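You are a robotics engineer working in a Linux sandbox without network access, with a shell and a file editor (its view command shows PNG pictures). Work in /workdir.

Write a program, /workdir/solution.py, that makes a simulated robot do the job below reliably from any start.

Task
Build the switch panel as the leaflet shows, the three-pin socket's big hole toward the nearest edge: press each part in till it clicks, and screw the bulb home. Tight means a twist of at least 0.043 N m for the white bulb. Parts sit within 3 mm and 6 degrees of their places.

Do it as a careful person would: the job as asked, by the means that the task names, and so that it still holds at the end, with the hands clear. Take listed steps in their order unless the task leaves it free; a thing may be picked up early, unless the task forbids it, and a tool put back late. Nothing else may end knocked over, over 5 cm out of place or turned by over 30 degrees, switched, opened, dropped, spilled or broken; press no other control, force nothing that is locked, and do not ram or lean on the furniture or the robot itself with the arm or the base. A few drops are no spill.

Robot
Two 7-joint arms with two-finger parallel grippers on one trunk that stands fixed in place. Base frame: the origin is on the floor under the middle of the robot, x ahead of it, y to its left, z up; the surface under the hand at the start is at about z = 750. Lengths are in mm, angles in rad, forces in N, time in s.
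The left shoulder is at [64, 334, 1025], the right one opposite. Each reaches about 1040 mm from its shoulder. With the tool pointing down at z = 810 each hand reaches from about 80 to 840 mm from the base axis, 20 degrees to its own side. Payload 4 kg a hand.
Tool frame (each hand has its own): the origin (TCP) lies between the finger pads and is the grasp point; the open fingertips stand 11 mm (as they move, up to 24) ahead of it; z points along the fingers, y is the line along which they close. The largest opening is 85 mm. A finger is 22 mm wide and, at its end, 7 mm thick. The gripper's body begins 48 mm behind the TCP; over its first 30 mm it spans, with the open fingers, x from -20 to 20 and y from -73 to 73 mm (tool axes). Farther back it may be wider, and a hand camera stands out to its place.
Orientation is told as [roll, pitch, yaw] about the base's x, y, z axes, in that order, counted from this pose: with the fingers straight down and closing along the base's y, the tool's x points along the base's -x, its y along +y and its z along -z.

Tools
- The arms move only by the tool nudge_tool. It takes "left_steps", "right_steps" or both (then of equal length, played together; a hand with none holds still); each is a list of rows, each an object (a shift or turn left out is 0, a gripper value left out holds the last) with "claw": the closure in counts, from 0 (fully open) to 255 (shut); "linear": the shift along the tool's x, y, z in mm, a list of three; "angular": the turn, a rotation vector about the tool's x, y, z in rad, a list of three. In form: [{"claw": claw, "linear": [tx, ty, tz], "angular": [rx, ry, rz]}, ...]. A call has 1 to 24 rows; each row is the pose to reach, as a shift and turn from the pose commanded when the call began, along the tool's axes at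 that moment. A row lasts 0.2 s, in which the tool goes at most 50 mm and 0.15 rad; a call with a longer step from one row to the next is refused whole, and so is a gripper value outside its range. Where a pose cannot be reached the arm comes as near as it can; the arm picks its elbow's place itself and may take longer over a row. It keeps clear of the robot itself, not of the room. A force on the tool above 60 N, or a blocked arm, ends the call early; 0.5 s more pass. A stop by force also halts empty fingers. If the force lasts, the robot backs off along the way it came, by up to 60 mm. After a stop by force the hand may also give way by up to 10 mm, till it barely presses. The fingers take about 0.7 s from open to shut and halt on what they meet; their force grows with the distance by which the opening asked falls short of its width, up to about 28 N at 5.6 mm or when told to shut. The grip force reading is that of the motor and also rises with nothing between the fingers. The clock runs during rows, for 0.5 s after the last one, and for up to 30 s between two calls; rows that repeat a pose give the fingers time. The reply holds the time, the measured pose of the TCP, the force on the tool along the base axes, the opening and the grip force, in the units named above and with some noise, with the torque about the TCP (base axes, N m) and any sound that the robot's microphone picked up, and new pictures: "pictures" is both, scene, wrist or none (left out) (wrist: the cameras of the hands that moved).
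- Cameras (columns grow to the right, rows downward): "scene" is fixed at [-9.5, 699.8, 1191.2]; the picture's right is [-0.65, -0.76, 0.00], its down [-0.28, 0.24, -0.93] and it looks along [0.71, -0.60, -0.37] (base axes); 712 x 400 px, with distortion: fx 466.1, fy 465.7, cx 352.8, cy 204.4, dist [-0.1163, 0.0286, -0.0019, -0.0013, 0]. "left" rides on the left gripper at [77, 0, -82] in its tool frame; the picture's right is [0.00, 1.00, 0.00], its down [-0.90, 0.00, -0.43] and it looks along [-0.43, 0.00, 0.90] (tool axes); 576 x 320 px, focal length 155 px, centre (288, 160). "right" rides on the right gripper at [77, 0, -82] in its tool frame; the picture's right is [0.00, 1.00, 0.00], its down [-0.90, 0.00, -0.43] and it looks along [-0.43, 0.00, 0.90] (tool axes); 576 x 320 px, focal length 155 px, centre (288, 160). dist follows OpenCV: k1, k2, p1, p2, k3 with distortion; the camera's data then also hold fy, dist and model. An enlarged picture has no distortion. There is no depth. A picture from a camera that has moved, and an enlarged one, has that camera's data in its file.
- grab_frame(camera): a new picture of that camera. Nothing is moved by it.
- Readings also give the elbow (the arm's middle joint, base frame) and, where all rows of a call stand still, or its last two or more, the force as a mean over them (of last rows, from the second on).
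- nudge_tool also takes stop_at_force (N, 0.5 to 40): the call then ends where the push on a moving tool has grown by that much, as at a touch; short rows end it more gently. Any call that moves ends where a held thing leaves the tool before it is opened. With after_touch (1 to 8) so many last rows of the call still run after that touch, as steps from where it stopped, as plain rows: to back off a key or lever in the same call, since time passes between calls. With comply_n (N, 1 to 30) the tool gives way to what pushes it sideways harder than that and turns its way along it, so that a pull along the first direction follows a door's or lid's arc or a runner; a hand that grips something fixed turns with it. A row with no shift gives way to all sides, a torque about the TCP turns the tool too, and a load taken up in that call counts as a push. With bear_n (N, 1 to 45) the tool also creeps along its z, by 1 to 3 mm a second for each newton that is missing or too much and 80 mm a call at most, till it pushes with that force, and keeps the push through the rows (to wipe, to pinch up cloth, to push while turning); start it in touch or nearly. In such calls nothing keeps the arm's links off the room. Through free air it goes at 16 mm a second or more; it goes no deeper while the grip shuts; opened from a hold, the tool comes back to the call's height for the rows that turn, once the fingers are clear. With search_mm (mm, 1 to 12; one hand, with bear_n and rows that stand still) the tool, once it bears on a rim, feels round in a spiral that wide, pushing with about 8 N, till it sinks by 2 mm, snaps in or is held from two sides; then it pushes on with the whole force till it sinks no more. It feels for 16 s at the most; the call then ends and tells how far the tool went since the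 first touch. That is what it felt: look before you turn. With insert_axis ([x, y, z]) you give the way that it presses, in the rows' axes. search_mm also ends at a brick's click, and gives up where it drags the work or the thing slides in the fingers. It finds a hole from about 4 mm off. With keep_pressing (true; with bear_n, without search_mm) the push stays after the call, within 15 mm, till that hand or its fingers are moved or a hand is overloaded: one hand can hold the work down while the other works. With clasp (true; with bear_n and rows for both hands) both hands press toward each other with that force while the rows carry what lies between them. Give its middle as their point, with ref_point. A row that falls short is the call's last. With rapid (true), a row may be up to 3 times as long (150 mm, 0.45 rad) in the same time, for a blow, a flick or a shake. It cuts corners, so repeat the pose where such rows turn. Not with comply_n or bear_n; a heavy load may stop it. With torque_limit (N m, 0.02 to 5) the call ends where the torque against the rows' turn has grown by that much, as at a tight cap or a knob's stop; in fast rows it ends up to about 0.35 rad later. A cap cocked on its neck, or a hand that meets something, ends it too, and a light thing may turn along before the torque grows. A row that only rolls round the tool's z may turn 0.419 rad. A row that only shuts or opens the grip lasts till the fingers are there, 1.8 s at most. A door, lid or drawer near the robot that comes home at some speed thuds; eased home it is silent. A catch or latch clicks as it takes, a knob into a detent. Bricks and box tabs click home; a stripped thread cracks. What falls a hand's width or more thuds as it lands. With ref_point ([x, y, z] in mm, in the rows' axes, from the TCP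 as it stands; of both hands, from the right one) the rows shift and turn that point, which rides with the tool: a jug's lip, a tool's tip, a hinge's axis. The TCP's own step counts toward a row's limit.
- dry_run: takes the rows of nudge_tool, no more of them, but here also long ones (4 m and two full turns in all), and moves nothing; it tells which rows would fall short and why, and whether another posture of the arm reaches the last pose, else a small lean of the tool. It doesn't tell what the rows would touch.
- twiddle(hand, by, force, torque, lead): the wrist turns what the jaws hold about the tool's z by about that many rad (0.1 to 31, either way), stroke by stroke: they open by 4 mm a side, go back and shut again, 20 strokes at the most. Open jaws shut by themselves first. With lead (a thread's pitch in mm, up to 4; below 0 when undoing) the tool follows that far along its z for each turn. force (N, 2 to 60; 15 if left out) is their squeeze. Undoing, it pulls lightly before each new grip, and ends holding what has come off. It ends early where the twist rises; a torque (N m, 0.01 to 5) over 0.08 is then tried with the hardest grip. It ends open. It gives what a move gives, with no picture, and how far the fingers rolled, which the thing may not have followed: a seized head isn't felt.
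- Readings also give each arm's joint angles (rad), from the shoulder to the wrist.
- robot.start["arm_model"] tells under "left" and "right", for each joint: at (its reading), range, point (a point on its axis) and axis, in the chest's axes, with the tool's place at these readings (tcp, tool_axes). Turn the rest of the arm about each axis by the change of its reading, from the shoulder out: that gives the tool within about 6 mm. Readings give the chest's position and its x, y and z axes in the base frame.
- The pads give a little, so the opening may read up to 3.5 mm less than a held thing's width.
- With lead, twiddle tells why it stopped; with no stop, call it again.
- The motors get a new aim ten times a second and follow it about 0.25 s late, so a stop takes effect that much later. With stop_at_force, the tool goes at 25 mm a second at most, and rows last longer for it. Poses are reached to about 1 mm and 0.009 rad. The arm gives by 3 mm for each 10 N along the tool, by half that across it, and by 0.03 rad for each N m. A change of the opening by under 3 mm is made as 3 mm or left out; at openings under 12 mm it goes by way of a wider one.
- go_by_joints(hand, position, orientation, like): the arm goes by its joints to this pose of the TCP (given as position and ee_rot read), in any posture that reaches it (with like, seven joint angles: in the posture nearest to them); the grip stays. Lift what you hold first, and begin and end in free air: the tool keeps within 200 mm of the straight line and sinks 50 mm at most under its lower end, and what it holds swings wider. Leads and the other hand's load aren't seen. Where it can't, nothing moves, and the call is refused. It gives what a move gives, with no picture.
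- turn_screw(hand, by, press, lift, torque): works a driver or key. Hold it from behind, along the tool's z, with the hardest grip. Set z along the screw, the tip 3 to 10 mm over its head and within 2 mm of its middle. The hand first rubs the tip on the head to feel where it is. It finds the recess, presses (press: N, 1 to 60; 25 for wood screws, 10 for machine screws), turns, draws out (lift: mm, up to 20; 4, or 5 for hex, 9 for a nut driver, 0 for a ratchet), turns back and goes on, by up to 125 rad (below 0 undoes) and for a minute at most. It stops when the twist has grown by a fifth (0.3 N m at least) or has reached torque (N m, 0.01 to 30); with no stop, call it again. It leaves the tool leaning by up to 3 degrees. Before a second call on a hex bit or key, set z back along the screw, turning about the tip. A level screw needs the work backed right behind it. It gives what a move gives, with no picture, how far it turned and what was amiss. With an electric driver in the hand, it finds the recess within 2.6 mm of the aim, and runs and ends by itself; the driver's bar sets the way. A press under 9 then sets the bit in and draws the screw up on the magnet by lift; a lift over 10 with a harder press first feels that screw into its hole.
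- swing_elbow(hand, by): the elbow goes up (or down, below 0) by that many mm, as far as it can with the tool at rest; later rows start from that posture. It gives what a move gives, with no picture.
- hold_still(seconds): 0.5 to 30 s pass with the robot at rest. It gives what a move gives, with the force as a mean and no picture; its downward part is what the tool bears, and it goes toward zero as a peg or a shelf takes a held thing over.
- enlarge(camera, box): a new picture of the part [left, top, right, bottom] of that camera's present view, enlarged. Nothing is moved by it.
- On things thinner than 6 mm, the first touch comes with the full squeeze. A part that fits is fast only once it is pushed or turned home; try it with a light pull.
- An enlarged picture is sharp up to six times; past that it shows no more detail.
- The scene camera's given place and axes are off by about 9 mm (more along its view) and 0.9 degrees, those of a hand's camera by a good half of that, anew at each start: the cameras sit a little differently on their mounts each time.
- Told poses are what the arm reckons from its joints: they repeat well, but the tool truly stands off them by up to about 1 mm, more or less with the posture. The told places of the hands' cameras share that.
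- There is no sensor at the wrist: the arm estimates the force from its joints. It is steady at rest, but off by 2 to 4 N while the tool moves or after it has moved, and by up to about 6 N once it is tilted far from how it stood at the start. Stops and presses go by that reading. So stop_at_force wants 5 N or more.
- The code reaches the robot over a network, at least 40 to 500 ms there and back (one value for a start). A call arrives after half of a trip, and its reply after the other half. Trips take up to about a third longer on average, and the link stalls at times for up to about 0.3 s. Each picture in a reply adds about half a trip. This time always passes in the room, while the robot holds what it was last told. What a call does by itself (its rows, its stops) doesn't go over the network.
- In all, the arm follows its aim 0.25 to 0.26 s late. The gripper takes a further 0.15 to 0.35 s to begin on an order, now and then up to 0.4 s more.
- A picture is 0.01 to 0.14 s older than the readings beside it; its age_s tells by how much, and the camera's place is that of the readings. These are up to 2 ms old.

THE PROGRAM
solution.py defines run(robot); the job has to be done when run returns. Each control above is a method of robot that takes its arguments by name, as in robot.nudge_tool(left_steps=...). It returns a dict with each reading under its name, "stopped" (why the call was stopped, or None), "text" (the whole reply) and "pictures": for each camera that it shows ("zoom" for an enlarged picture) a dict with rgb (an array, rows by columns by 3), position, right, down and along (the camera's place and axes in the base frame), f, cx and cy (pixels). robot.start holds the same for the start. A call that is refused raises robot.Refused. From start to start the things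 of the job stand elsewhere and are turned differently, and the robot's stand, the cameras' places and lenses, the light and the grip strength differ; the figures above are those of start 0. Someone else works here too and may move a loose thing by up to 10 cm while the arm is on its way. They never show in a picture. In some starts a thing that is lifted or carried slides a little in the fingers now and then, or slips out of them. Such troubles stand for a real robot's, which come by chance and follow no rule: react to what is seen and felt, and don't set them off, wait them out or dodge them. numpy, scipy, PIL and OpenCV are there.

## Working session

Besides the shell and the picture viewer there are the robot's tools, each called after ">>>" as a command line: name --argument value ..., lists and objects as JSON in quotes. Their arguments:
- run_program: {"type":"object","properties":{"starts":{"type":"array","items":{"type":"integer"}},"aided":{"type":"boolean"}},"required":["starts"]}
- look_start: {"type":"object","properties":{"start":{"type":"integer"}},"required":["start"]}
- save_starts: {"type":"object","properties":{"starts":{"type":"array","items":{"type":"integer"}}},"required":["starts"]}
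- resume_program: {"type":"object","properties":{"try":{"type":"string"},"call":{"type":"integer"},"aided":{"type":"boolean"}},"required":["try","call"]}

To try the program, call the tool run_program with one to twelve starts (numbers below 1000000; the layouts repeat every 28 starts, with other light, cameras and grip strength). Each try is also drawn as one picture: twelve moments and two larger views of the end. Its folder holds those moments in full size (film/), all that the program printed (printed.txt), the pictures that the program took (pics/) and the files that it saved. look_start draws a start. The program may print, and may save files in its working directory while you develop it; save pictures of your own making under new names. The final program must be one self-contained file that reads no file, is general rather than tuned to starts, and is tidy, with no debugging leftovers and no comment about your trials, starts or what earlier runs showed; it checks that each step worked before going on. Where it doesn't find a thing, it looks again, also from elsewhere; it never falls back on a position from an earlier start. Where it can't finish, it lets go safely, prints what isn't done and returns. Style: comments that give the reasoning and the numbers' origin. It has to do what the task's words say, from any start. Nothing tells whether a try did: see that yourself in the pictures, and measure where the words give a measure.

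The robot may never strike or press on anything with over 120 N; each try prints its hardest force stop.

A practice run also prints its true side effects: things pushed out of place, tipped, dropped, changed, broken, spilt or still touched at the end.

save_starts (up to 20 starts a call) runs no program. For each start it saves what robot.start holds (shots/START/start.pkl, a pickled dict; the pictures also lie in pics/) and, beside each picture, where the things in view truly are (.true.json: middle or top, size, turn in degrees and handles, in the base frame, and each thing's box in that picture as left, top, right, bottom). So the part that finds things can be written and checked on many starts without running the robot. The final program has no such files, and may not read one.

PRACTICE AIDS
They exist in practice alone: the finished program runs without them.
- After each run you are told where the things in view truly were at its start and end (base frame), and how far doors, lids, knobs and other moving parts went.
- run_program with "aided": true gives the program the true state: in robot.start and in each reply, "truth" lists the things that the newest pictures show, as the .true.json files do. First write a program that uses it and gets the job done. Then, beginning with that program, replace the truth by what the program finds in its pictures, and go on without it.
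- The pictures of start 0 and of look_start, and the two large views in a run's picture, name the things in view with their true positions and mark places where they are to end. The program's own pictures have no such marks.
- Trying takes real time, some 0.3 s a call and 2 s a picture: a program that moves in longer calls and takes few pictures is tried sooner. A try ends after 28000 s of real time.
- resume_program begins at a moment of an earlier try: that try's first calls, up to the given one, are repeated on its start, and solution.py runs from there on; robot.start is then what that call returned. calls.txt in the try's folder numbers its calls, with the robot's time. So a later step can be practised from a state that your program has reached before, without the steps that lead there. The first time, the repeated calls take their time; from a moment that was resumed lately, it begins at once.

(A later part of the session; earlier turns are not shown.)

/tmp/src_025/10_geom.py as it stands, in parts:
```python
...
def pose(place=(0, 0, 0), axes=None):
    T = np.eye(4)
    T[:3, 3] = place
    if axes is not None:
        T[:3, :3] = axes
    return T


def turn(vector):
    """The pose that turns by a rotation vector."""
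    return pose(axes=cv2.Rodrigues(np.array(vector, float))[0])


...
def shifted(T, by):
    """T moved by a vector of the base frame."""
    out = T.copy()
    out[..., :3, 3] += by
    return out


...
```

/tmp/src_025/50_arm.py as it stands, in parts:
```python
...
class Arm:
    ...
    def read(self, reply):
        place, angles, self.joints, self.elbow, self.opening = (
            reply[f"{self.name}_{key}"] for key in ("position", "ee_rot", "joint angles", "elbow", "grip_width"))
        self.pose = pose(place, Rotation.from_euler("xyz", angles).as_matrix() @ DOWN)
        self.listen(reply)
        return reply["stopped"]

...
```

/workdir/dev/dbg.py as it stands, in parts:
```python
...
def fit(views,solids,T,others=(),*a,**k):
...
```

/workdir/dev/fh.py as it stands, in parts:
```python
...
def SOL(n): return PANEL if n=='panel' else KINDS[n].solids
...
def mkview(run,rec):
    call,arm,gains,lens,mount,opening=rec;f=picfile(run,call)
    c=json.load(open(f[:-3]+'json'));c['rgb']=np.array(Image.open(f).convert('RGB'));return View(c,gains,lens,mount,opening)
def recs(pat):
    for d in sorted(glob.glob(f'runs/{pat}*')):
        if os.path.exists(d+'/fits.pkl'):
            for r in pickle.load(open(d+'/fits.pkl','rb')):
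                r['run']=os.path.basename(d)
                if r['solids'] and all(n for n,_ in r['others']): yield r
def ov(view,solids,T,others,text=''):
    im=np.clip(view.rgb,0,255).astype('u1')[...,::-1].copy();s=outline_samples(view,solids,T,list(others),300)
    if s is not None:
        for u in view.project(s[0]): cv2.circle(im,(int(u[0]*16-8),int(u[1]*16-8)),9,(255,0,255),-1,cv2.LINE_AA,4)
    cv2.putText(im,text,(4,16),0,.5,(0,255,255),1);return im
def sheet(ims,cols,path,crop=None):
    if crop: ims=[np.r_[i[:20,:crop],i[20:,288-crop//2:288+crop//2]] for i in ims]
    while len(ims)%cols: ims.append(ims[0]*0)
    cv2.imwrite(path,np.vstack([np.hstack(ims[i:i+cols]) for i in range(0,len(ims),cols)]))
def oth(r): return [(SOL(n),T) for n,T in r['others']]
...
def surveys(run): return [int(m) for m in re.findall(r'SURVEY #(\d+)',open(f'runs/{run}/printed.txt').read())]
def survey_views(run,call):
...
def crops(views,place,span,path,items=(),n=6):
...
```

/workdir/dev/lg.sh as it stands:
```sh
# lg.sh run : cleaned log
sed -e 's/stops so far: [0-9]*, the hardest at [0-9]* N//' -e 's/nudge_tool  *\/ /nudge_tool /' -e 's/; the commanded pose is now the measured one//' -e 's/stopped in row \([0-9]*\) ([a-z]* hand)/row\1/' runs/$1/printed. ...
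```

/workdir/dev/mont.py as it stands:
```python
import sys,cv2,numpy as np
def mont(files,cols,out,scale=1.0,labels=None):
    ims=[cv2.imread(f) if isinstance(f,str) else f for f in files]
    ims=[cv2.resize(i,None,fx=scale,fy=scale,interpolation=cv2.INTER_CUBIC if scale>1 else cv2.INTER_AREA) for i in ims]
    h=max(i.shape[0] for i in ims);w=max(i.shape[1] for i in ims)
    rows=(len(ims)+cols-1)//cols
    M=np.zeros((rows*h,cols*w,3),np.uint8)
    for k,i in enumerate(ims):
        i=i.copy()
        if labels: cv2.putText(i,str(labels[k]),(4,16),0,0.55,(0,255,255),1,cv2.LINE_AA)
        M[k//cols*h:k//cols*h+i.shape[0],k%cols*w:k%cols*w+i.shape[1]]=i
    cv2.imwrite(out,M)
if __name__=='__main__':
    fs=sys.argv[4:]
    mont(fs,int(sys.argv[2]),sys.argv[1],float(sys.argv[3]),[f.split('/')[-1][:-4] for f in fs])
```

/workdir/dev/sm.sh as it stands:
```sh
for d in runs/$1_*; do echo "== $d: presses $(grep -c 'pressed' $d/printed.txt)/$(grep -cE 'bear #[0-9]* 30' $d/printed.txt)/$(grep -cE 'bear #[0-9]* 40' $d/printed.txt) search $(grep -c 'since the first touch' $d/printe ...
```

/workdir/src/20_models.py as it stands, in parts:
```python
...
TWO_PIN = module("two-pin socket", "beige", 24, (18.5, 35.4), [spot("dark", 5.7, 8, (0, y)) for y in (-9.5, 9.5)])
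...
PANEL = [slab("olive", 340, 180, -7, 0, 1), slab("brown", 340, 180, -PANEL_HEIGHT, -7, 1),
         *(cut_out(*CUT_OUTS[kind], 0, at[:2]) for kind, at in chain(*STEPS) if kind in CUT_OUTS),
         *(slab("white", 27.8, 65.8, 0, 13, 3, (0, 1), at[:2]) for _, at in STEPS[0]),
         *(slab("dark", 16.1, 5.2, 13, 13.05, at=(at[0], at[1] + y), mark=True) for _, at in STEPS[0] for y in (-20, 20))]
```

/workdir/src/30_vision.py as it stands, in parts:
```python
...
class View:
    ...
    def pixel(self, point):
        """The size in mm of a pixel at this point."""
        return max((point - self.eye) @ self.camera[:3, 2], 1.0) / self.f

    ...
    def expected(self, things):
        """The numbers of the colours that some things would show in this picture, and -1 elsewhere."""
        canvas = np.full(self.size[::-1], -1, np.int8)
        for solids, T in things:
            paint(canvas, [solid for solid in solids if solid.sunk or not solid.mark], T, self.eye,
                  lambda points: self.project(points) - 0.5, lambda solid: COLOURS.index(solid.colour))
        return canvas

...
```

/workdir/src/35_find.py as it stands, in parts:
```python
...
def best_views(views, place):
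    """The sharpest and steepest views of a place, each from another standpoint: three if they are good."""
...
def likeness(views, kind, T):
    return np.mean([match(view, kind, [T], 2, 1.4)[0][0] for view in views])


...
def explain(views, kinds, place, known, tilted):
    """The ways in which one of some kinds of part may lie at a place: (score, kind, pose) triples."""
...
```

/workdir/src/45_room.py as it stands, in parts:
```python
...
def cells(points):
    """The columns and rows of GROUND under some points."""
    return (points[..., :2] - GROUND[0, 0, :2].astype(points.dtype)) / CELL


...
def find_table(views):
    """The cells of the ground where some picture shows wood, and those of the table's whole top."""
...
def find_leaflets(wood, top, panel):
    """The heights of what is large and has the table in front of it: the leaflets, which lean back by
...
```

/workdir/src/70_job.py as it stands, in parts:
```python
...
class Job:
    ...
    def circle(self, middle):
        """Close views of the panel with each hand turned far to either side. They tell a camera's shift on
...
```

```bash
cd /workdir; sh dev/sm.sh 027 14
```

```text
== runs/027_start26: presses 12/1/0 search 12 askew 0 thud 0 The panel is built.
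== runs/027_start27: presses 9/0/0 search 13 askew 0 thud 0 Not done: bulb
      8 LA: no arm has room or reach
== runs/027_start32: presses 11/0/0 search 12 askew 0 thud 0 The panel is built.
  t=309 #146 DRAG three-pin socket right [ 846.5 -375.   766. ] 29 [-40.   0.   0.]
== runs/027_start40: presses 4/2/2 search 5 askew 0 thud 0 Not done: fuse, three-pin socket, batten holder, f
LA: the fuse isn't in its place
  NEW [('white switch', [669.0, 377.0, 762.0], 0.19), ('fuse', [202.0, 500.0, 772.0], 0.77)]
      2 LA: the fuse isn't where it was seen
  NEW [('fuse', [192.0, 505.0, 762.0], 0.68)]
  t=673 #308 DRAG fuse left [192.5 504.7 762.3] 19v [37.6 13.7  0. ]
LA: the fuse isn't where it was seen
  NEW [('fuse', [197.0, 505.0, 761.0], 1.0)]
LA: the fuse isn't where it was seen
  t=892 #410 DRAG fuse left [192.5 504.7 762.5] 29v [30.6 25.7  0. ]
LA: the fuse isn't where it was seen
  NEW [('fuse', [197.0, 505.0, 761.0], 1.0)]
      2 LA: the fuse isn't where it was seen
== runs/027_start41: presses 9/0/0 search 12 askew 0 thud 0 The panel is built.
LA: the fuse doesn't come up
  NEW [('fuse', [603.0, 238.0, 763.0], -0.26)]
      #273 go_by_joints 
== runs/027_start42: presses 11/0/0 search 12 askew 1 thud 0 The panel is built.
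LA: the black plug isn't in the fingers
  NEW [('black plug', [785.0, -368.0, 763.0], 1.0)]
      4 LA: no arm has room or reach
LA: the panel isn't where it was seen
== runs/027_start44: presses 11/2/0 search 14 askew 0 thud 0 The panel is built.
      #173 go_by_joints 
      #297 go_by_joints 
LA: the black plug doesn't go into its place
  NEW [('black plug', [491.0, -246.0, 763.0], 1.0)]
== runs/027_start48: presses 10/3/2 search 14 askew 0 thud 0 Not done: bulb
LA: the left arm was stopped on its way: stopped in row 5 (left hand): the held thing left the tool; the commanded pose is now the
  NEW [('fuse', [354.0, -61.0, 762.0], 0.0)]
  t=416 #213 DRAG three-pin socket right [ 916.4 -278.7  765.6] 39 [-37.6 -13.7   0. ]
LA: the right arm was stopped on its way: stopped in row 9 (right hand): the held thing left the tool; the commanded pose is now t
  NEW [('two-pin socket', [471.0, -130.0, 766.0], 1.0)]
LA: the green plug isn't in its place
  NEW [('green plug', [589.0, -200.0, 758.0], -0.0)]
      8 LA: no arm has room or reach
== runs/027_start49: presses 11/0/0 search 16 askew 0 thud 0 The panel is built.
LA: the fuse isn't where it was seen
  NEW [('fuse', [763.0, 297.0, 764.0], -0.26)]
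LA: the two-pin socket doesn't sit in the fingers as it should
  NEW [('two-pin socket', [562.0, -381.0, 768.0], 0.95)]
LA: the two-pin socket doesn't sit in the fingers as it should
  NEW [('two-pin socket', [563.0, -379.0, 764.0], 0.95)]
  t=1427 #640 DRAG green plug right [ 821.2 -346.   758.7] 19 [-91.9 -77.1   0. ]
LA: the green plug isn't where it was seen
  NEW [('green plug', [811.0, -360.0, 759.0], 0.0)]
  t=1514 #692 DRAG green plug right [ 811.1 -360.3  759. ] 19 [-40.   69.3   0. ]
LA: the green plug isn't where it was seen
  NEW [('green plug', [789.0, -316.0, 759.0], -0.0)]
== runs/027_start51: presses 10/0/0 search 11 askew 0 thud 0 The panel is built.
  SURVEY #46 17 missing ['white switch']
LA: the fuse isn't where it was seen
  SURVEY #94 17 missing ['white switch']
  NEW [('fuse', [611.0, 480.0, 763.0], -0.26)]
LA: the white switch doesn't come up
  NEW [('white switch', [449.0, 113.0, 762.0], 0.19), ('white switch', [486.0, 506.0, 762.0], 0.19)]
  t=1067 #553 DRAG green plug right [ 848.6 -199.3  758.8] 29 [-75.2 -27.4   0. ]
LA: the green plug isn't where it was seen
  NEW [('green plug', [812.0, -213.0, 759.0], -0.0)]
  t=1138 #605 DRAG green plug right [ 812.4 -212.5  758.9] 19 [-40.  -69.3   0. ]
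LA: the green plug isn't where it was seen
  NEW [('green plug', [796.0, -246.0, 759.0], -0.0)]
```

```bash
cd /workdir && sh dev/lg.sh 027_start40 140 | awk '/t=[0-9]* #[0-9]* fuse/{n++} n>=3' | sed -n '1,52p' | grep -v "see_part"
```

```text
  t=191 #82 fuse left [525.5 355.1 762. ] 50v > 39 (-146, 42, 13) w 60 short 5.8 cost 2.2  slack 16
    line #87 9 z 771.0 err [-0.  -0.5 -0.5] 0.3 deg F [ 0.4 -1.4  1.3] w 76.0
    fit18 see_held q 0.88 [644.7 115.6 850.3] [-0.2  0.7 -0.3 -0.  -0.  -0.1] E [-0.3  0.6  0.3] 1
    fit19 see_held q 0.88 [644.7 115.6 850. ] [-0.3  0.7 -0.6 -0.1 -0.  -0.1] E [-0.3  0.6 -0. ] 0
    fit20 see_panel q 0.95 [628.2 -36.5 791.7] [-0.1  0.1 -0.3 -0.  -0.1  0. ] E [-0.7  0.5  0.2] 1
    line #94  z 835.6 err [-0.1 -0.2 -0.4] 0.3 deg F [ 0.6 -0.8  0.3] w 60.0
    line #95 14 z 830.1 err [ 0.9 -0.4  3.3] 0.3 deg F [1.7 0.7 3.7] w 60.0
      #96 nudge_tool the left tool went since the first touch: [-2.8, 1.5, -2.8]
    bear #96 10 ['search_mm'] z 827.3 d [-3.1  1.3 -2.8] 1.6 deg F [-8.7 -0.8  7.4] w 60.0
    line #97 7 z 827.2 err [-0.1 -0.1  1.4] 0.2 deg F [-9.1 -0.3 10.2] w 60.0
    fit21 see_panel q 0.92 [626.8 -36.3 791.2] [-1.4  0.2 -0.8  0.  -0.   0.5] E [-0.2 -0.3 -0.3] 0
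      #103 nudge_tool row5: force
    line #103 6 z 857.3 err [-0.4  0.   5.8] 0.3 deg F [-0.2  0.2  0.6] w 0.0
      #104 nudge_tool heard: snap
    bear #104 20 ['comply_n'] z 851.9 d [-0.1  0.9 -5.4] 0.1 deg F [-2.8  2.3 19.6] w 0.0
    pressed left 0
  t=254 #105 fuse left [773.5 399.7 762. ] 20 > 19 [608. 258. 762.] w 60 short 0.0 cost 4.6  slack 16
    line #109 9 z 773.9 err [-0.3  0.2 -0.3] 0.3 deg F [ 0.4 -1.7  0.3] w 76.3
    fit23 see_held q 0.55 [608.1 259.  797. ] [ 0.1  0.9 -0.8 -0.4  0.   0.1] E [0. 1. 1.] -33
    fit24 see_held q 0.88 [608.1 258.4 796.7] [ 0.1  0.2 -1.1 -4.4 -0.1 -0. ] E [0.1 0.4 0.3] 2
    line #115 6 z 775.5 err [ 0.3 -0.2  2.1] 0.1 deg F [ 0.1 -0.1  4.6] w 60.0
  t=278 #117 fuse left [608.3 257.8 762. ] 50v > 39 (-104, 42, 13) w 60 short 5.8 cost 2.2  slack 16
    line #121 9 z 772.1 err [0.3 0.  0.5] 0.3 deg F [2.6 0.5 0.4] w 76.0
    fit30 see_held q 0.31 [649.8  73.4 850.9] [-0.1  0.4  0.  -0.   0.  -0. ] E [-0.2 -0.6  2.9] 0
    fit31 see_held q 0.51 [649.7  74.2 852.8] [-0.2  1.1  2.  -1.2 -0.2  0.4] E [-0.4  0.3  4.8] 1
    fit32 see_held q 0.49 [650.   72.6 846.7] [-0.5  2.7 -0.3 -1.4 -0.2  0. ] E [-0.  -1.3 -1.3] 0
    fit33 see_held q 0.00 [650.6  69.1 854. ] [ 0.  -0.2 -0.   0.1  0.   0. ] E [ 0.5 -4.9  6. ] 0
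    fit34 see_held q 0.58 [649.5  75.1 846.8] [ 0.3 -1.7 -0.8  1.7  0.3  0.2] E [-0.5  0.9 -1.2] 0
    fit35 see_held q 0.66 [649.6  74.4 856.1] [ 0.3 -1.8  1.5  0.3  0.   0.2] E [-0.4  0.4  8.1] 0
    fit36 see_panel q 0.95 [626.7 -35.7 791.8] [-0.2  0.6 -0.2  0.  -0.   0. ] E [-0.3  0.3  0.4] 0
    line #129  z 834.4 err [0.3 0.2 4. ] 0.2 deg F [ 0.6 -0.7  8. ] w 60.0
    line #130 14 z 827.7 err [ 1.2 -4.   6.6] 0.9 deg F [ 1.3 -3.7 15.6] w 60.0
      #131 nudge_tool the left tool went since the first touch: [0.9, -0.6, 0.0] / row10: it sank and bears again, or is held from two sides
    bear #131 10 ['search_mm'] z 827.6 d [ 1.  -0.9 -0.1] 1.4 deg F [ 0.8 -0.5  0.4] w 60.0
    fit37 see_held q 0.30 [652.2  69.6 850.6] [ 0.  -0.2 -0.   0.   0.   0. ] E [0.2 0.6 5.6] -0
    fit38 see_held q 0.23 [652.2  69.5 850.6] [ 0.  -0.3 -0.   0.2  0.   0.1] E [0.1 0.5 5.6] 0
    fit39 see_held q 0.19 [652.8  65.8 846.8] [ 0.1 -0.8 -0.   0.5  0.1 -0. ] E [ 0.7 -3.3  1.8] -0
    fit40 see_held q 0.14 [652.8  65.5 853.9] [ 0.1 -0.5  0.   0.3  0.1  0. ] E [ 0.7 -3.5  8.9] -0
    fit41 see_held q 0.41 [651.8  72.4 847.9] [ 0.2 -1.1  0.5  0.4  0.1 -0. ] E [-0.3  3.4  2.9] -0
    fit42 see_held q 0.35 [651.7  72.3 854. ] [ 0.1 -0.7 -0.4  0.6  0.1  0.3] E [-0.3  3.3  9. ] 0
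    fit43 see_held q 0.18 [652.4  68.  853.3] [-0.1  0.7  0.  -0.2 -0.   0.2] E [0.1 0.5 8.1] -0
```

```bash
cd /workdir && cd runs/027_start40 && python3 ../../dev/mont.py ../../view/a.png 3 0.9 f018.jpg f030.jpg f034.jpg f035.jpg f037.jpg f041.jpg; cd ../..; sh dev/lg.sh 027_start40 140 | sed -n '/fit43 /,/Looking again/p' | grep -v "see_held q 0.[0-3]" | head -40
```

```text
    fit45 see_panel q 0.98 [626.7 -35.7 791.8] [ 0.1 -0.  -0.2  0.  -0.   0. ] E [-0.3  0.3  0.4] 0
    line #136  z 830.7 err [ 0.6 -0.3  0.3] 0.3 deg F [ 3.9 -2.4 -0.7] w 60.0
    line #137  z 830.7 err [ 0.5 -0.5  0.3] 0.4 deg F [ 5.7 -2.   1.5] w 60.0
    line #138 14 z 829.3 err [ 0.7 -1.8  8.2] 0.4 deg F [ 1.7 -1.8 12.2] w 60.0
      #139 nudge_tool the left tool went since the first touch: [1.2, -3.1, -1.6] / row10: it sank and bears again, or is held from two side
    bear #139 10 ['search_mm'] z 827.5 d [ 1.  -3.2 -1.8] 1.2 deg F [ 2.1  0.8 -0.9] w 60.0
    fit50 see_held q 0.47 [651.8  72.8 848.4] [ 0.1 -0.6  0.6  0.2  0.   0.2] E [-0.2  3.8  2.4] -0
    fit53 see_held q 0.45 [651.6  73.6 849.1] [-0.2  0.9  0.  -0.4 -0.1  0.3] E [-0.1  3.2  2.9] -0
    fit54 see_panel q 0.87 [626.4 -35.7 791.9] [-0.3  0.  -0.1  0.  -0.   0. ] E [-0.6  0.3  0.5] 0
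    line #144  z 833.3 err [-0.2 -0.2  0.1] 0.2 deg F [ 0.9  0.7 -0.6] w 60.0
    line #145 14 z 827.4 err [ 1.2 -1.2  3.5] 0.4 deg F [1.3 0.4 4.6] w 60.0
      #146 nudge_tool the left tool went since the first touch: [-0.3, 0.4, -0.5]
    bear #146 10 ['search_mm'] z 826.9 d [-0.3  0.4 -0.5] 0.8 deg F [ 1.6 -0.8  6.2] w 60.0
      #147 nudge_tool row3: force
    line #147 7 z 826.9 err [-0.1  0.1  4. ] 0.1 deg F [1.9 0.  1.4] w 60.0
    fit55 see_panel q 0.90 [626.  -35.4 791.2] [-0.4  0.3 -0.8  0.1 -0.   0.2] E [-1.  -0.3 -0.3] 0
    line #153 6 z 853.3 err [0.4 0.1 1.7] 0.4 deg F [ 2.9 -0.2  4.3] w 0.0
    bear #154 20 ['comply_n'] z 853.0 d [ 0.2 -0.4 -0.3] 1.1 deg F [-0.4  1.3 18.9] w 0.0
    bear #155 30 ['comply_n'] z 852.8 d [-0.2  1.5 -0.2] 1.0 deg F [-0.8  2.  30.1] w 0.0
    bear #156 40 ['comply_n'] z 852.3 d [-0.3  1.2 -0.5] 1.5 deg F [ 0.5  1.3 39.6] w 0.0
    pressed left 2
    fit56 see_panel q 0.98 [625.8 -34.1 791.7] [-0.2  1.2 -0.3  0.   0.  -0.1] E [-1.2  0.9  0.2] 0
    line #162 6 z 853.9 err [-0.3  0.3  0.4] 0.3 deg F [ 0.8 -1.5  1.5] w 0.0
    bear #163 20 ['comply_n'] z 853.4 d [ 0.9  0.5 -0.5] 2.1 deg F [-0.2  0.7 19.7] w 0.0
    bear #164 30 ['comply_n'] z 852.8 d [ 0.5  0.8 -0.6] 2.7 deg F [ 1.   0.8 29.9] w 0.0
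    bear #165 40 ['comply_n'] z 852.5 d [ 0.3  0.5 -0.3] 1.5 deg F [ 1.   0.2 39.5] w 0.0
    pressed left 5v
    fit57 see_panel q 0.89 [625.8 -34.1 791.6] [-0.   0.  -0.4  0.   0.  -0. ] E [-1.2  0.9  0.1] 0
    fit58 see_seated q 0.00 [648.7  75.7 812.7] [-0. -0. -0.  0. -0. -0.] E [-1.3  6.7  2.7] 0
Looking again: the fuse isn't in its place
```

View /workdir/view/a.png

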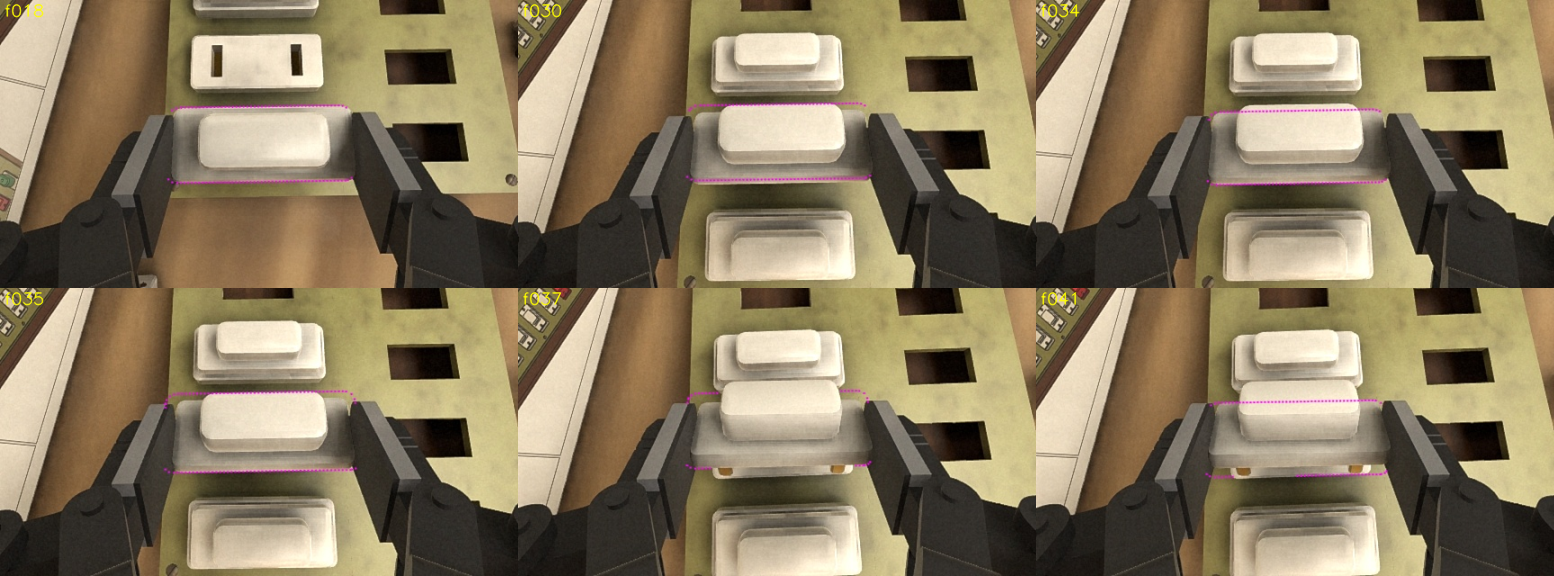

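```bash
cd /workdir && python3 - <<'E'
exec(open('/workdir/dev/fh.py').read())
R=collections.defaultdict(list)
for pat in ('025','027'):
    G=collections.defaultdict(list)
    for r in recs(pat):
        if r['who']=='see_held': G[r['run'],r['views'][0][0]].append(r)
    for k,g in G.items():
        q=g[0]['q'];i=0
        for n,r in enumerate(g[1:],1):
            if r['q']>q+.12: q=r['q'];i=n
        R[g[0]['solids']].append((q,i,g[0]['q'],k[0][2]+k[0][-2:]+':%d'%g[0]['n']))
for k,v in R.items():
    v.sort();print(k,len(v),np.percentile([x[0] for x in v],[5,25,50]),'alt>1:',sum(x[1]>1 for x in v),' '.join('%.2f/%d(%s)'%(x[0],x[1],x[3]) for x in v if x[0]<.7 and (k!='three-pin socket' or x[0]>.5))[:420])
run='027_start40';c=surveys(run)[1]
st,V,C,fixed,top=survey_views(run,c)
a=crops(C,np.array([650,69,816.]),120,None,n=4);b=crops(C,np.array([197,505,762.]),200,None,n=1)
cv2.imwrite('view/a.png',np.vstack([np.hstack(a+b),np.hstack([cv2.resize(cv2.imread(f'runs/{run}/f%03d.jpg'%n),(533,296)) for n in (22,24,25)]+[np.zeros((296,1,3),'u1')])]))
E
grep -E "fit(22|25|26|27|28|29) " runs/027_start40/printed.txt | cut -c1-130
```

```text
fuse 109 [0.5  0.85 0.89] alt>1: 2 0.26/0(519:7) 0.30/0(740:37) 0.31/0(751:8) 0.40/0(742:2) 0.47/4(740:46) 0.47/0(523:2) 0.55/0(514:2) 0.62/0(726:2) 0.66/5(740:30)
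three-pin socket 41 [0.62 0.69 0.77] alt>1: 0 0.61/0(522:31) 0.62/0(727:24) 0.62/0(514:35) 0.62/0(732:31) 0.66/0(517:41) 0.67/0(751:40) 0.67/0(525:31) 0.67/0(742:33) 0.69/0(741:28) 0.69/0(726:29) 0.69/0(523:39) 0.70/0(524:24)
batten holder 19 [0.58 0.73 0.79] alt>1: 0 0.51/0(518:41) 0.59/1(732:47)
fan regulator 19 [0.73 0.75 0.79] alt>1: 1 0.69/1(748:65)
white switch 166 [0.67 0.8  0.87] alt>1: 2 0.55/0(524:58) 0.59/0(726:72) 0.59/1(751:93) 0.60/3(727:80) 0.62/0(749:117) 0.62/0(514:96) 0.63/0(742:96) 0.65/0(727:93) 0.67/0(741:56) 0.67/3(727:66) 0.68/0(727:52) 0.69/0(520:54) 0.70/0(749:105) 0.70/0(525:71)
two-pin socket 24 [0.54 0.84 0.9 ] alt>1: 2 0.46/0(749:129) 0.54/0(749:183) 0.55/1(749:174) 0.57/1(749:138)
red indicator 28 [0.72 0.83 0.88] alt>1: 2 0.69/2(749:198)
blue knob 19 [0.84 0.91 0.93] alt>1: 0 
green plug 33 [0.62 0.69 0.77] alt>1: 4 0.60/0(521:138) 0.61/0(522:107) 0.64/0(524:125) 0.65/0(518:147) 0.67/0(749:230) 0.68/0(741:108) 0.68/0(751:154) 0.69/0(732:112) 0.69/0(742:144)
black plug 27 [0.54 0.68 0.77] alt>1: 5 0.38/0(727:134) 0.54/0(525:170) 0.56/0(741:113) 0.57/0(744:133) 0.57/1(525:161) 0.63/1(518:158) 0.67/0(518:155) 0.68/2(525:179)
bulb 23 [0.56 0.8  0.85] alt>1: 0 0.49/1(514:175) 0.56/0(517:164) 0.57/0(732:130) 0.59/0(524:168)
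    fit22 see_part q 0.90 [774.3 399.7 761.9] [ 0.8 -0.1 -0.1 -0.5  0.2 -0.1] E [ 0.7  0.5 -0.2] -1
    fit25 see_part q 0.57 [608.4 263.1 761.6] [ 0.1  5.3 -0.4 -0.2 -0.1  0.2] E [ 0.4  3.1 -0.4] 19
    fit26 see_part q 0.60 [608.4 263.1 761.6] [-2.8  5.4 -0.4 -0.1 -0.1  0.2] E [ 0.4  3.1 -0.4] 24
    fit27 see_part q 0.55 [608.4 263.1 761.6] [ 3.1  5.3 -0.4 -0.1 -0.   0.1] E [ 0.3  3.1 -0.4] 14
    fit28 see_part q 0.60 [608.4 263.4 761.7] [ 0.1  2.6 -0.3 -0.1 -0.   0. ] E [ 0.4  3.4 -0.3] 2
    fit29 see_part q 0.52 [608.4 262.8 761.5] [ 0.1  8.  -0.5 -0.2 -0.1  0.3] E [ 0.4  2.8 -0.5] 26
```

View /workdir/view/a.png

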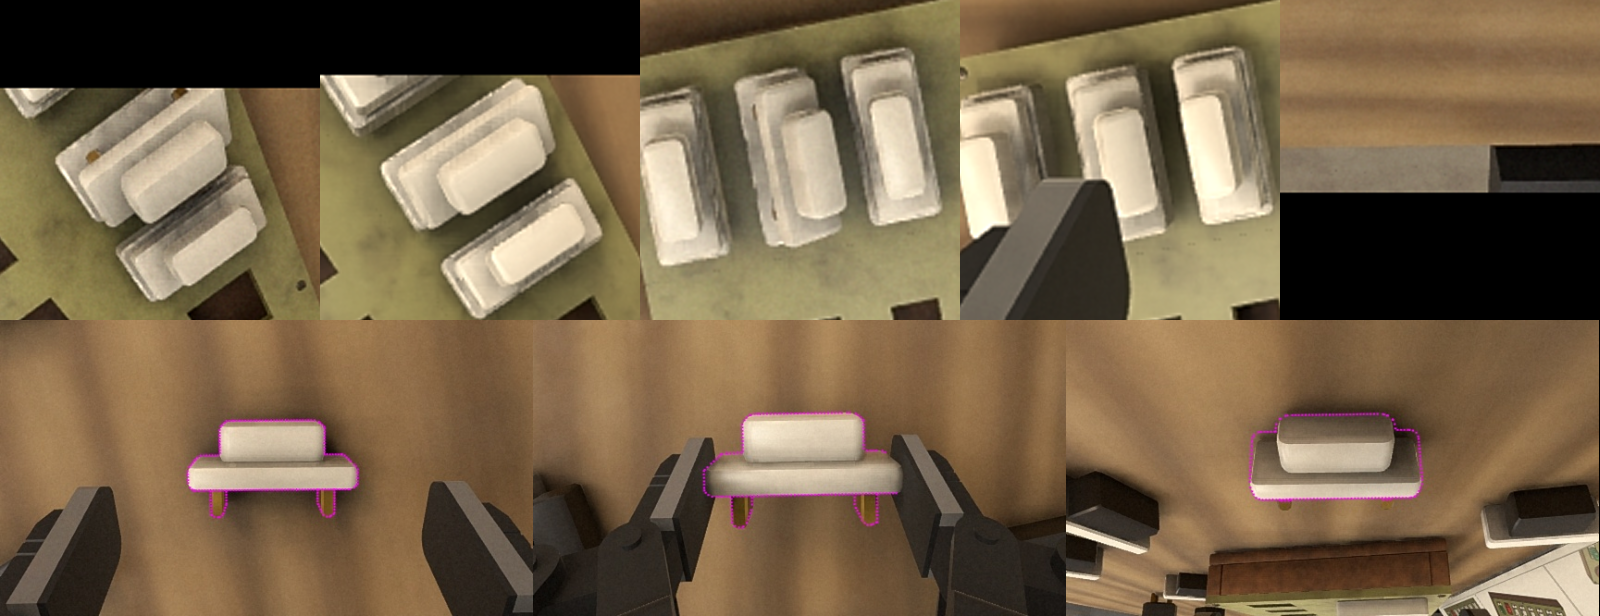

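```bash
cd /workdir && python3 - <<'E'
exec(open('/workdir/dev/fh.py').read())
L=[('025_start19',7),('027_start51',8),('027_start42',2),('025_start23',2),('027_start49',129),('027_start49',138),('027_start49',174),('027_start49',183),('027_start27',134),('027_start44',133),('027_start27',80),('025_start24',58)]
ims=[]
for run,n in L:
    r=next(r for r in recs(run) if r['n']==n);v=mkview(run,r['views'][0]);ims.append(ov(v,SOL(r['solids']),r['T1'],oth(r),'%s:%d %.2f'%(run[2:],n,r['q'])))
sheet(ims,4,'view/a.png',400)
E
```

```text
(no output)
```

View /workdir/view/a.png

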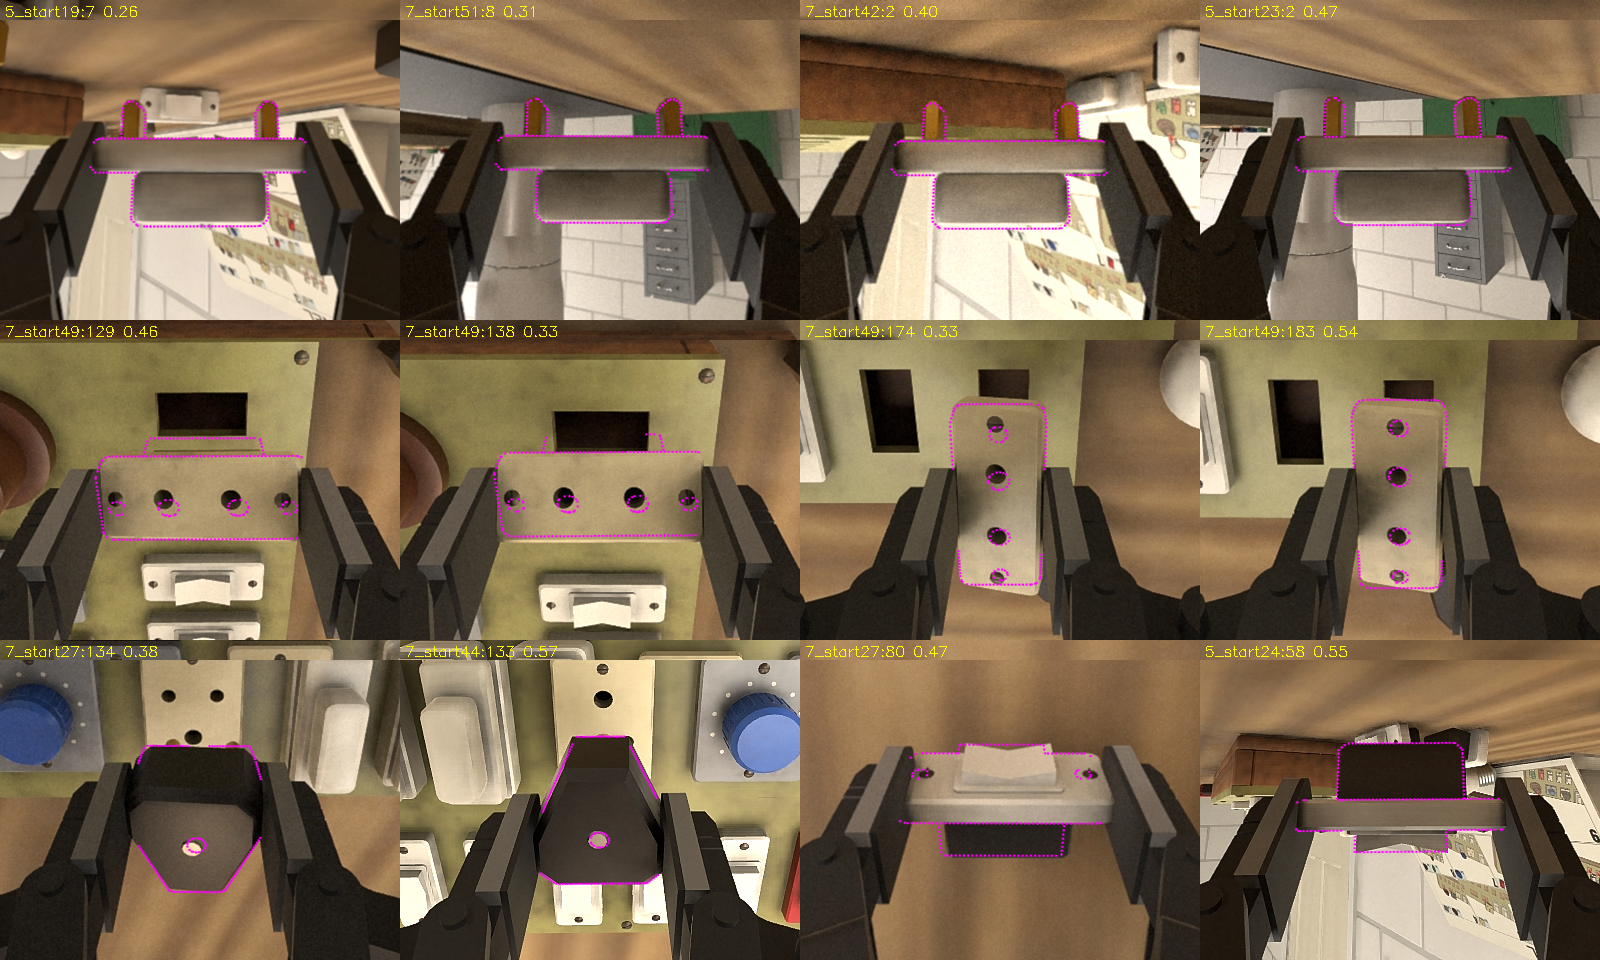

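```bash
cd /workdir && sh dev/lg.sh 027_start49 135 | awk '/t=[0-9]* #[0-9]* two-pin/ && !g {g=1} g' | sed -n '1,75p' | grep -vE "see_held q 0.[0-4]|refit|SURVEY" | head -42
```

```text
  t=932 #423 two-pin socket right [ 558.9 -377.2  769.6] 24 > 0 (140, -46, 0) w 57 short 0.0 cost 0.6  slack 16
    fit124 see_part q 0.59 [ 561.9 -377.1  768.6] [ 3.   0.1 -1.  -3.5 -1.5 -4.4] E [0.2 2.1 3. ] -4
    fit125 see_part q 0.56 [ 562.1 -377.   769.1] [ 0.2  0.2 -0.5 -2.9 -1.  -4.9] E [0.5 2.2 3.5] -5
    fit126 see_part q 0.37 [ 556.5 -377.4  770.8] [ 0.6 -0.2  1.1 -2.3 -2.  -4.3] E [-5.1  1.8  5.2] -4
    fit127 see_part q 0.57 [ 562. -377.  769.] [ 3.1 -2.8 -0.6 -3.  -1.2 -4.7] E [0.3 2.2 3.4] -5
    fit128 see_part q 0.58 [ 561.9 -377.2  768.4] [ 3.   3.  -1.2 -3.7 -1.7 -4.6] E [0.3 2.  2.8] -4
    line #428 9 z 788.1 err [0.3 0.1 0.2] 0.2 deg F [-0.2  0.4 -0.7] w 73.3
    fit131 see_held q 0.53 [ 550.4 -126.4  840.5] [-0.1  2.3  2.5  3.   0.2 -0.2] E [ 0.4 -0.3 -0.4] -2
    fit133 see_held q 0.54 [ 550.3 -126.7  840.9] [-0.2 -3.  -2.1  2.9  0.2 -0.2] E [ 0.3 -0.5  0. ] -2
    fit137 see_panel q 0.84 [596.6  14.2 792. ] [ 1.3  2.8 -0.  -0.1  0.  -0.1] E [0.6 3.2 0.5] 0
    line #436  z 832.5 err [0.6 0.1 0.1] 0.3 deg F [ 0.6 -0.2  2.2] w 57.6
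    line #437  z 832.4 err [ 0.6 -0.1  0. ] 0.2 deg F [ 0.8 -0.2  1.5] w 57.6
    line #438 14 z 828.2 err [ 0.2 -1.   6.8] 0.3 deg F [-2.8 -2.  14. ] w 57.1
      #439 nudge_tool the right tool went since the first touch: [-2.6, -4.9, -3.3] / row10: it sank and bears again, or is held from t
    bear #439 10 ['search_mm'] z 824.9 d [-2.8 -4.7 -3.3] 1.6 deg F [1.1 0.9 1.5] w 57.1
    bear #440 20 ['comply_n'] z 822.4 d [ 0.1 -1.7 -2.5] 0.4 deg F [-0.1 -1.2 20.1] w 57.1
    fit139 see_held q 0.57 [ 547.3 -134.   834.9] [-0.2 -1.1  2.2  7.8 -0.1  0.2] E [-0.7 -3.5  1.1] -0
    fit141 see_held q 0.55 [ 547.2 -135.4  836.5] [-0.3  2.5  3.8  5.1 -0.1  0.2] E [-0.7 -5.   2.6] -0
    fit142 see_held q 0.52 [ 547.6 -132.6  833.4] [ 0.1 -4.7  0.6  9.9 -0.1  0.1] E [-0.4 -1.9 -0.4] -0
    fit143 see_held q 0.55 [ 547.1 -135.6  836.8] [-0.3 -2.6 -1.   4.8 -0.1  0.2] E [-0.8 -5.3  2.9] -0
    fit145 see_held q 0.63 [ 547.9 -131.6  832.5] [ 0.4 -3.9 -1.   3.2 -0.   0.2] E [-0.  -0.4 -1.2] 0
    fit146 see_panel q 0.80 [595.6  14.7 792. ] [-1.   0.4  0.  -0.   0.  -0.4] E [0.6 3.7 0.5] -0
    line #445  z 829.5 err [ 0.1 -0.1 -0.3] 0.3 deg F [0.7 1.7 0.5] w 57.1
      #446 nudge_tool row5: force
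    line #446 14 z 828.0 err [-0.   0.2  9.2] 0.1 deg F [0.  0.6 1.3] w 57.1
      #447 nudge_tool the right tool went since the first touch: [-0.8, -5.8, -3.1]
    bear #447 10 ['search_mm'] z 824.5 d [-0.7 -6.1 -3.5] 2.6 deg F [4.2 1.5 6.5] w 57.1
    fit147 see_held q 0.59 [ 546.5 -131.3  839.7] [-0.1 -0.3  0.4  0.2 -0.1  0.1] E [-0.5 -2.3  1.8] -0
    fit148 see_held q 0.57 [ 546.5 -131.4  840. ] [-0.1 -0.4  0.8  2.2 -0.1  0.1] E [-0.5 -2.2  2.2] -0
    fit149 see_held q 0.63 [ 546.8 -130.2  838.1] [ 0.2  1.5  3.9  5.1 -0.2  0.1] E [-0.2 -0.9  0.3] -0
    fit150 see_held q 0.57 [ 546.3 -132.4  841.5] [-0.   3.6  1.6 -0.6  0.   0.1] E [-0.7 -3.4  3.6] -0
    fit151 see_held q 0.62 [ 546.7 -130.3  838.4] [-0.  -4.2 -0.2  5.3 -0.2  0.1] E [-0.2 -0.9  0.5] -0
    fit152 see_held q 0.59 [ 546.3 -132.5  841.7] [-0.2 -2.1 -2.5 -0.7  0.   0.1] E [-0.7 -3.5  3.9] -0
    fit153 see_held q 0.52 [ 546.2 -133.9  843.6] [-0.1  1.7  3.   8.6 -0.4  0.2] E [-0.8 -5.2  5.8] -0
    fit154 see_held q 0.94 [ 547.8 -129.4  837.8] [ 1.  -3.1 -1.1  5.3 -0.1  0.3] E [0.8 1.  0.2] -0
Looking again: the two-pin socket doesn't sit in the fingers as it should
    line #453 7 z 788.0 err [ 0.5 -0.5  1.5] 0.0 deg F [-1.4 -0.7  3. ] w 57.1
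  NEW [('two-pin socket', [562.0, -381.0, 768.0], 0.95)]
  t=1081 #498 two-pin socket right [ 562.2 -380.9  767.7] 19v > 0 (140, -46, 0) w 57 short 0.0 cost 0.6  slack 16
    fit156 see_part q 0.39 [ 563.8 -379.9  765.7] [ 1.6  1.  -2.  -1.7 -1.1 -1.1] E [ 1.1  3.3 -0. ] -1
    fit157 see_part q 0.41 [ 563.9 -380.   766.2] [-1.3  0.9 -1.5 -1.5 -1.2 -1.8] E [1.2 3.2 0.5] -1
    fit158 see_part q 0.38 [ 563.7 -379.8  765.4] [ 4.5  1.1 -2.2 -1.6 -0.9 -0.9] E [ 1.   3.4 -0.3] -0
```

```bash
cd /workdir && for d in runs/025_* runs/027_*; do echo "${d#runs/} $(grep -m1 SURVEY $d/printed.txt | sed 's/  SURVEY #[0-9]* //; s/\.0//g; s/missing \[\] //')"; done | grep -v "low \[\]" | cut -c1-260; python3 - <<'E'
exec(open('/workdir/dev/fh.py').read())
run='027_start49';c=surveys(run)[0]
st,V,C,fixed,top=survey_views(run,c)
T=[T for k,T,_,_ in st['loose'] if k=='two-pin socket'][0];print(T)
a=crops(C,np.array([561,-378,762.]),120,None,[(TWO_PIN.solids,T,[])],n=2)
run='027_start51';c=surveys(run)[0]
st,V,C,fixed,top=survey_views(run,c)
b=crops(C,np.array([486,505,762.]),160,None,n=3)
cv2.imwrite('view/a.png',np.vstack([np.hstack(a+b),np.hstack([cv2.resize(cv2.imread(f'runs/027_start49/f%03d.jpg'%n),(533,296)) for n in (124,137,146)]+[np.zeros((296,1,3),'u1')])]))
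E
```

```text
025_start13 18 low [('white switch', [378, 111, 762], 0.55), ('black plug', [576, -451, 763], 0.49), ('two-pin socket', [435, -305, 766], 0.48)]
025_start14 18 low [('white switch', [269, 188, 808], 0.36)]
025_start16 
025_start18 18 low [('white switch', [627, 190, 762], 0.55)]
025_start19 18 low [('two-pin socket', [408, -379, 766], 0.53), ('white switch', [658, 421, 762], 0.48)]
025_start21 18 low [('black plug', [455, -155, 763], 0.53), ('two-pin socket', [562, -375, 765], 0.41)]
025_start22 18 low [('fan regulator', [614, -234, 766], 0.54), ('three-pin socket', [537, -352, 766], 0.54), ('white switch', [640, 472, 762], 0.54)]
025_start23 18 low [('white switch', [195, 504, 765], 0.32)]
025_start24 18 low [('red indicator', [575, -442, 762], 0.54)]
027_start26 18 low [('black plug', [449, -204, 763], 0.54), ('two-pin socket', [552, -320, 766], 0.49)]
027_start27 18 low [('green plug', [676, -304, 763], 0.51), ('black plug', [805, -294, 762], 0.44)]
027_start40 18 low [('batten holder', [375, -418, 762], 0.5), ('white switch', [790, 631, 766], 0.3)]
027_start41 18 low [('white switch', [378, 112, 762], 0.53), ('black plug', [577, -449, 763], 0.51), ('two-pin socket', [435, -305, 766], 0.47)]
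027_start42 18 low [('fuse', [637, 441, 762], 0.52), ('white switch', [773, 507, 762], 0.46)]
027_start44 18 low [('black plug', [490, -246, 763], 0.55)]
027_start49 18 low [('black plug', [453, -155, 763], 0.43), ('two-pin socket', [559, -377, 770], 0.4)]
027_start51 17 missing ['white switch'] low [('black plug', [551, -226, 763], 0.52)]
[[  -0.14   -0.97    0.21  558.66]
 [   0.91   -0.21   -0.35 -377.27]
 [   0.38    0.15    0.91  769.65]
 [   0.      0.      0.      1.  ]]
```

View /workdir/view/a.png

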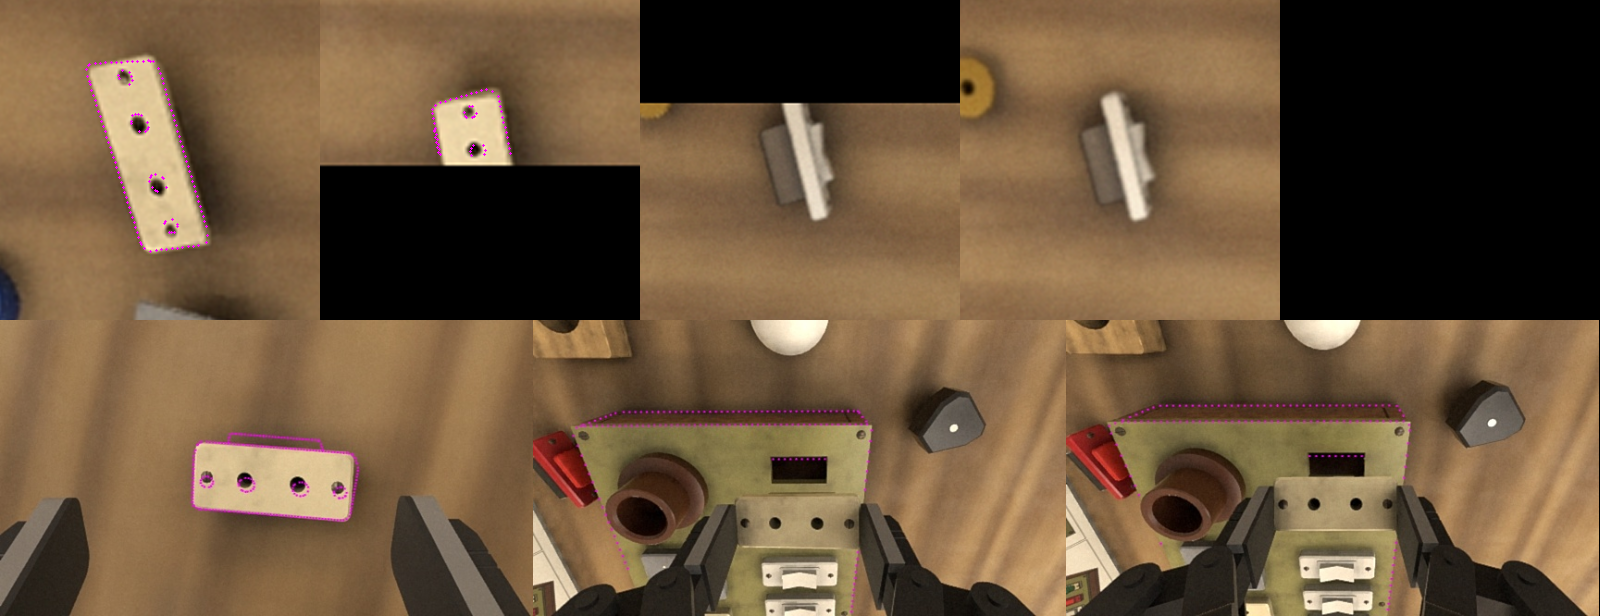

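```bash
cd /workdir && python3 - <<'E'
exec(open('/workdir/dev/fh.py').read())
run='027_start49'
r=next(r for r in recs(run) if r['n']==137);v=mkview(run,r['views'][0])
a=cv2.resize(ov(v,PANEL,r['T1'],oth(r))[60:220,20:420],None,fx=2,fy=2,interpolation=cv2.INTER_CUBIC);b=cv2.resize(ov(v,PANEL,r['T'],oth(r))[60:220,20:420],None,fx=2,fy=2,interpolation=cv2.INTER_CUBIC)
cv2.imwrite('view/a.png',np.hstack([a,b]))
for sh in (0,-1,-2,1,2):
    T,q=fit([v],PANEL,shifted(r['T'],sh*Y),oth(r),*r['a'],**r['k']);print(sh,T[:3,3],q)
c=surveys(run)[0]
st,V,C,fixed,top=survey_views(run,c)
for v in C: v.known=v.expected(fixed)
p=np.array([561,-378,764.]);vs=best_views(C,p);print([ (v.eye,v.pixel(p)) for v in vs])
for s,k,T in explain(C,[TWO_PIN],p,fixed,False): print(round(s,2),T[:3,3],T[2,:3],[fit([v],k.solids,T,fixed,(.01,)*6,reach=1)[1] for v in vs],likeness(vs,k,T))
T0=pose((561,-378,766))@turn(Z*np.radians(99))
for a in (0,90): 
  T=T0@turn(Z*np.radians(a))
  print([ (lambda f:(f[0][:3,3],f[1]))(fit([v],TWO_PIN.solids,T,fixed,(6,6,1,.02,.02,.3),reach=5,count=120)) for v in vs],likeness(vs,TWO_PIN,T))
run='027_start51';c=surveys(run)[0]
st,V,C,fixed,top=survey_views(run,c);wood,top=find_table(V);leaf=find_leaflets(wood,top,st['panel'])
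im=np.dstack([wood*120,top*120,(leaf>0)*200]).astype('u1');u=cells(np.array([486,505.,0])).astype(int);cv2.circle(im,tuple(u.tolist()),6,(255,255,255),1)
cv2.imwrite('view/b.png',np.ascontiguousarray(im.transpose(1,0,2)[::-1,::-1]))
E
```

```text
0 [596.62  14.25 791.98] 0.84
-1 [596.61  14.22 791.99] 0.844
-2 [596.57  14.21 791.98] 0.848
1 [596.63  14.27 791.97] 0.836
2 [596.64  14.29 791.96] 0.836
[(array([ 493.54, -522.68, 1148.05]), np.float64(0.9778444817857719))]
0.48 [ 559.97 -378.01  765.94] [-0.  0.  1.] [0.5723270440251572] 0.8208664279513889
0.25 [ 558.58 -380.75  772.54] [0.   0.79 0.61] [0.42953020134228187] 0.620522456080591
[(array([ 559.99, -377.99,  765.94]), 0.6021505376344086)] 0.8194032378544082
[(array([ 560.9 , -378.07,  766.  ]), 0.0)] 0.2221871350621017
```

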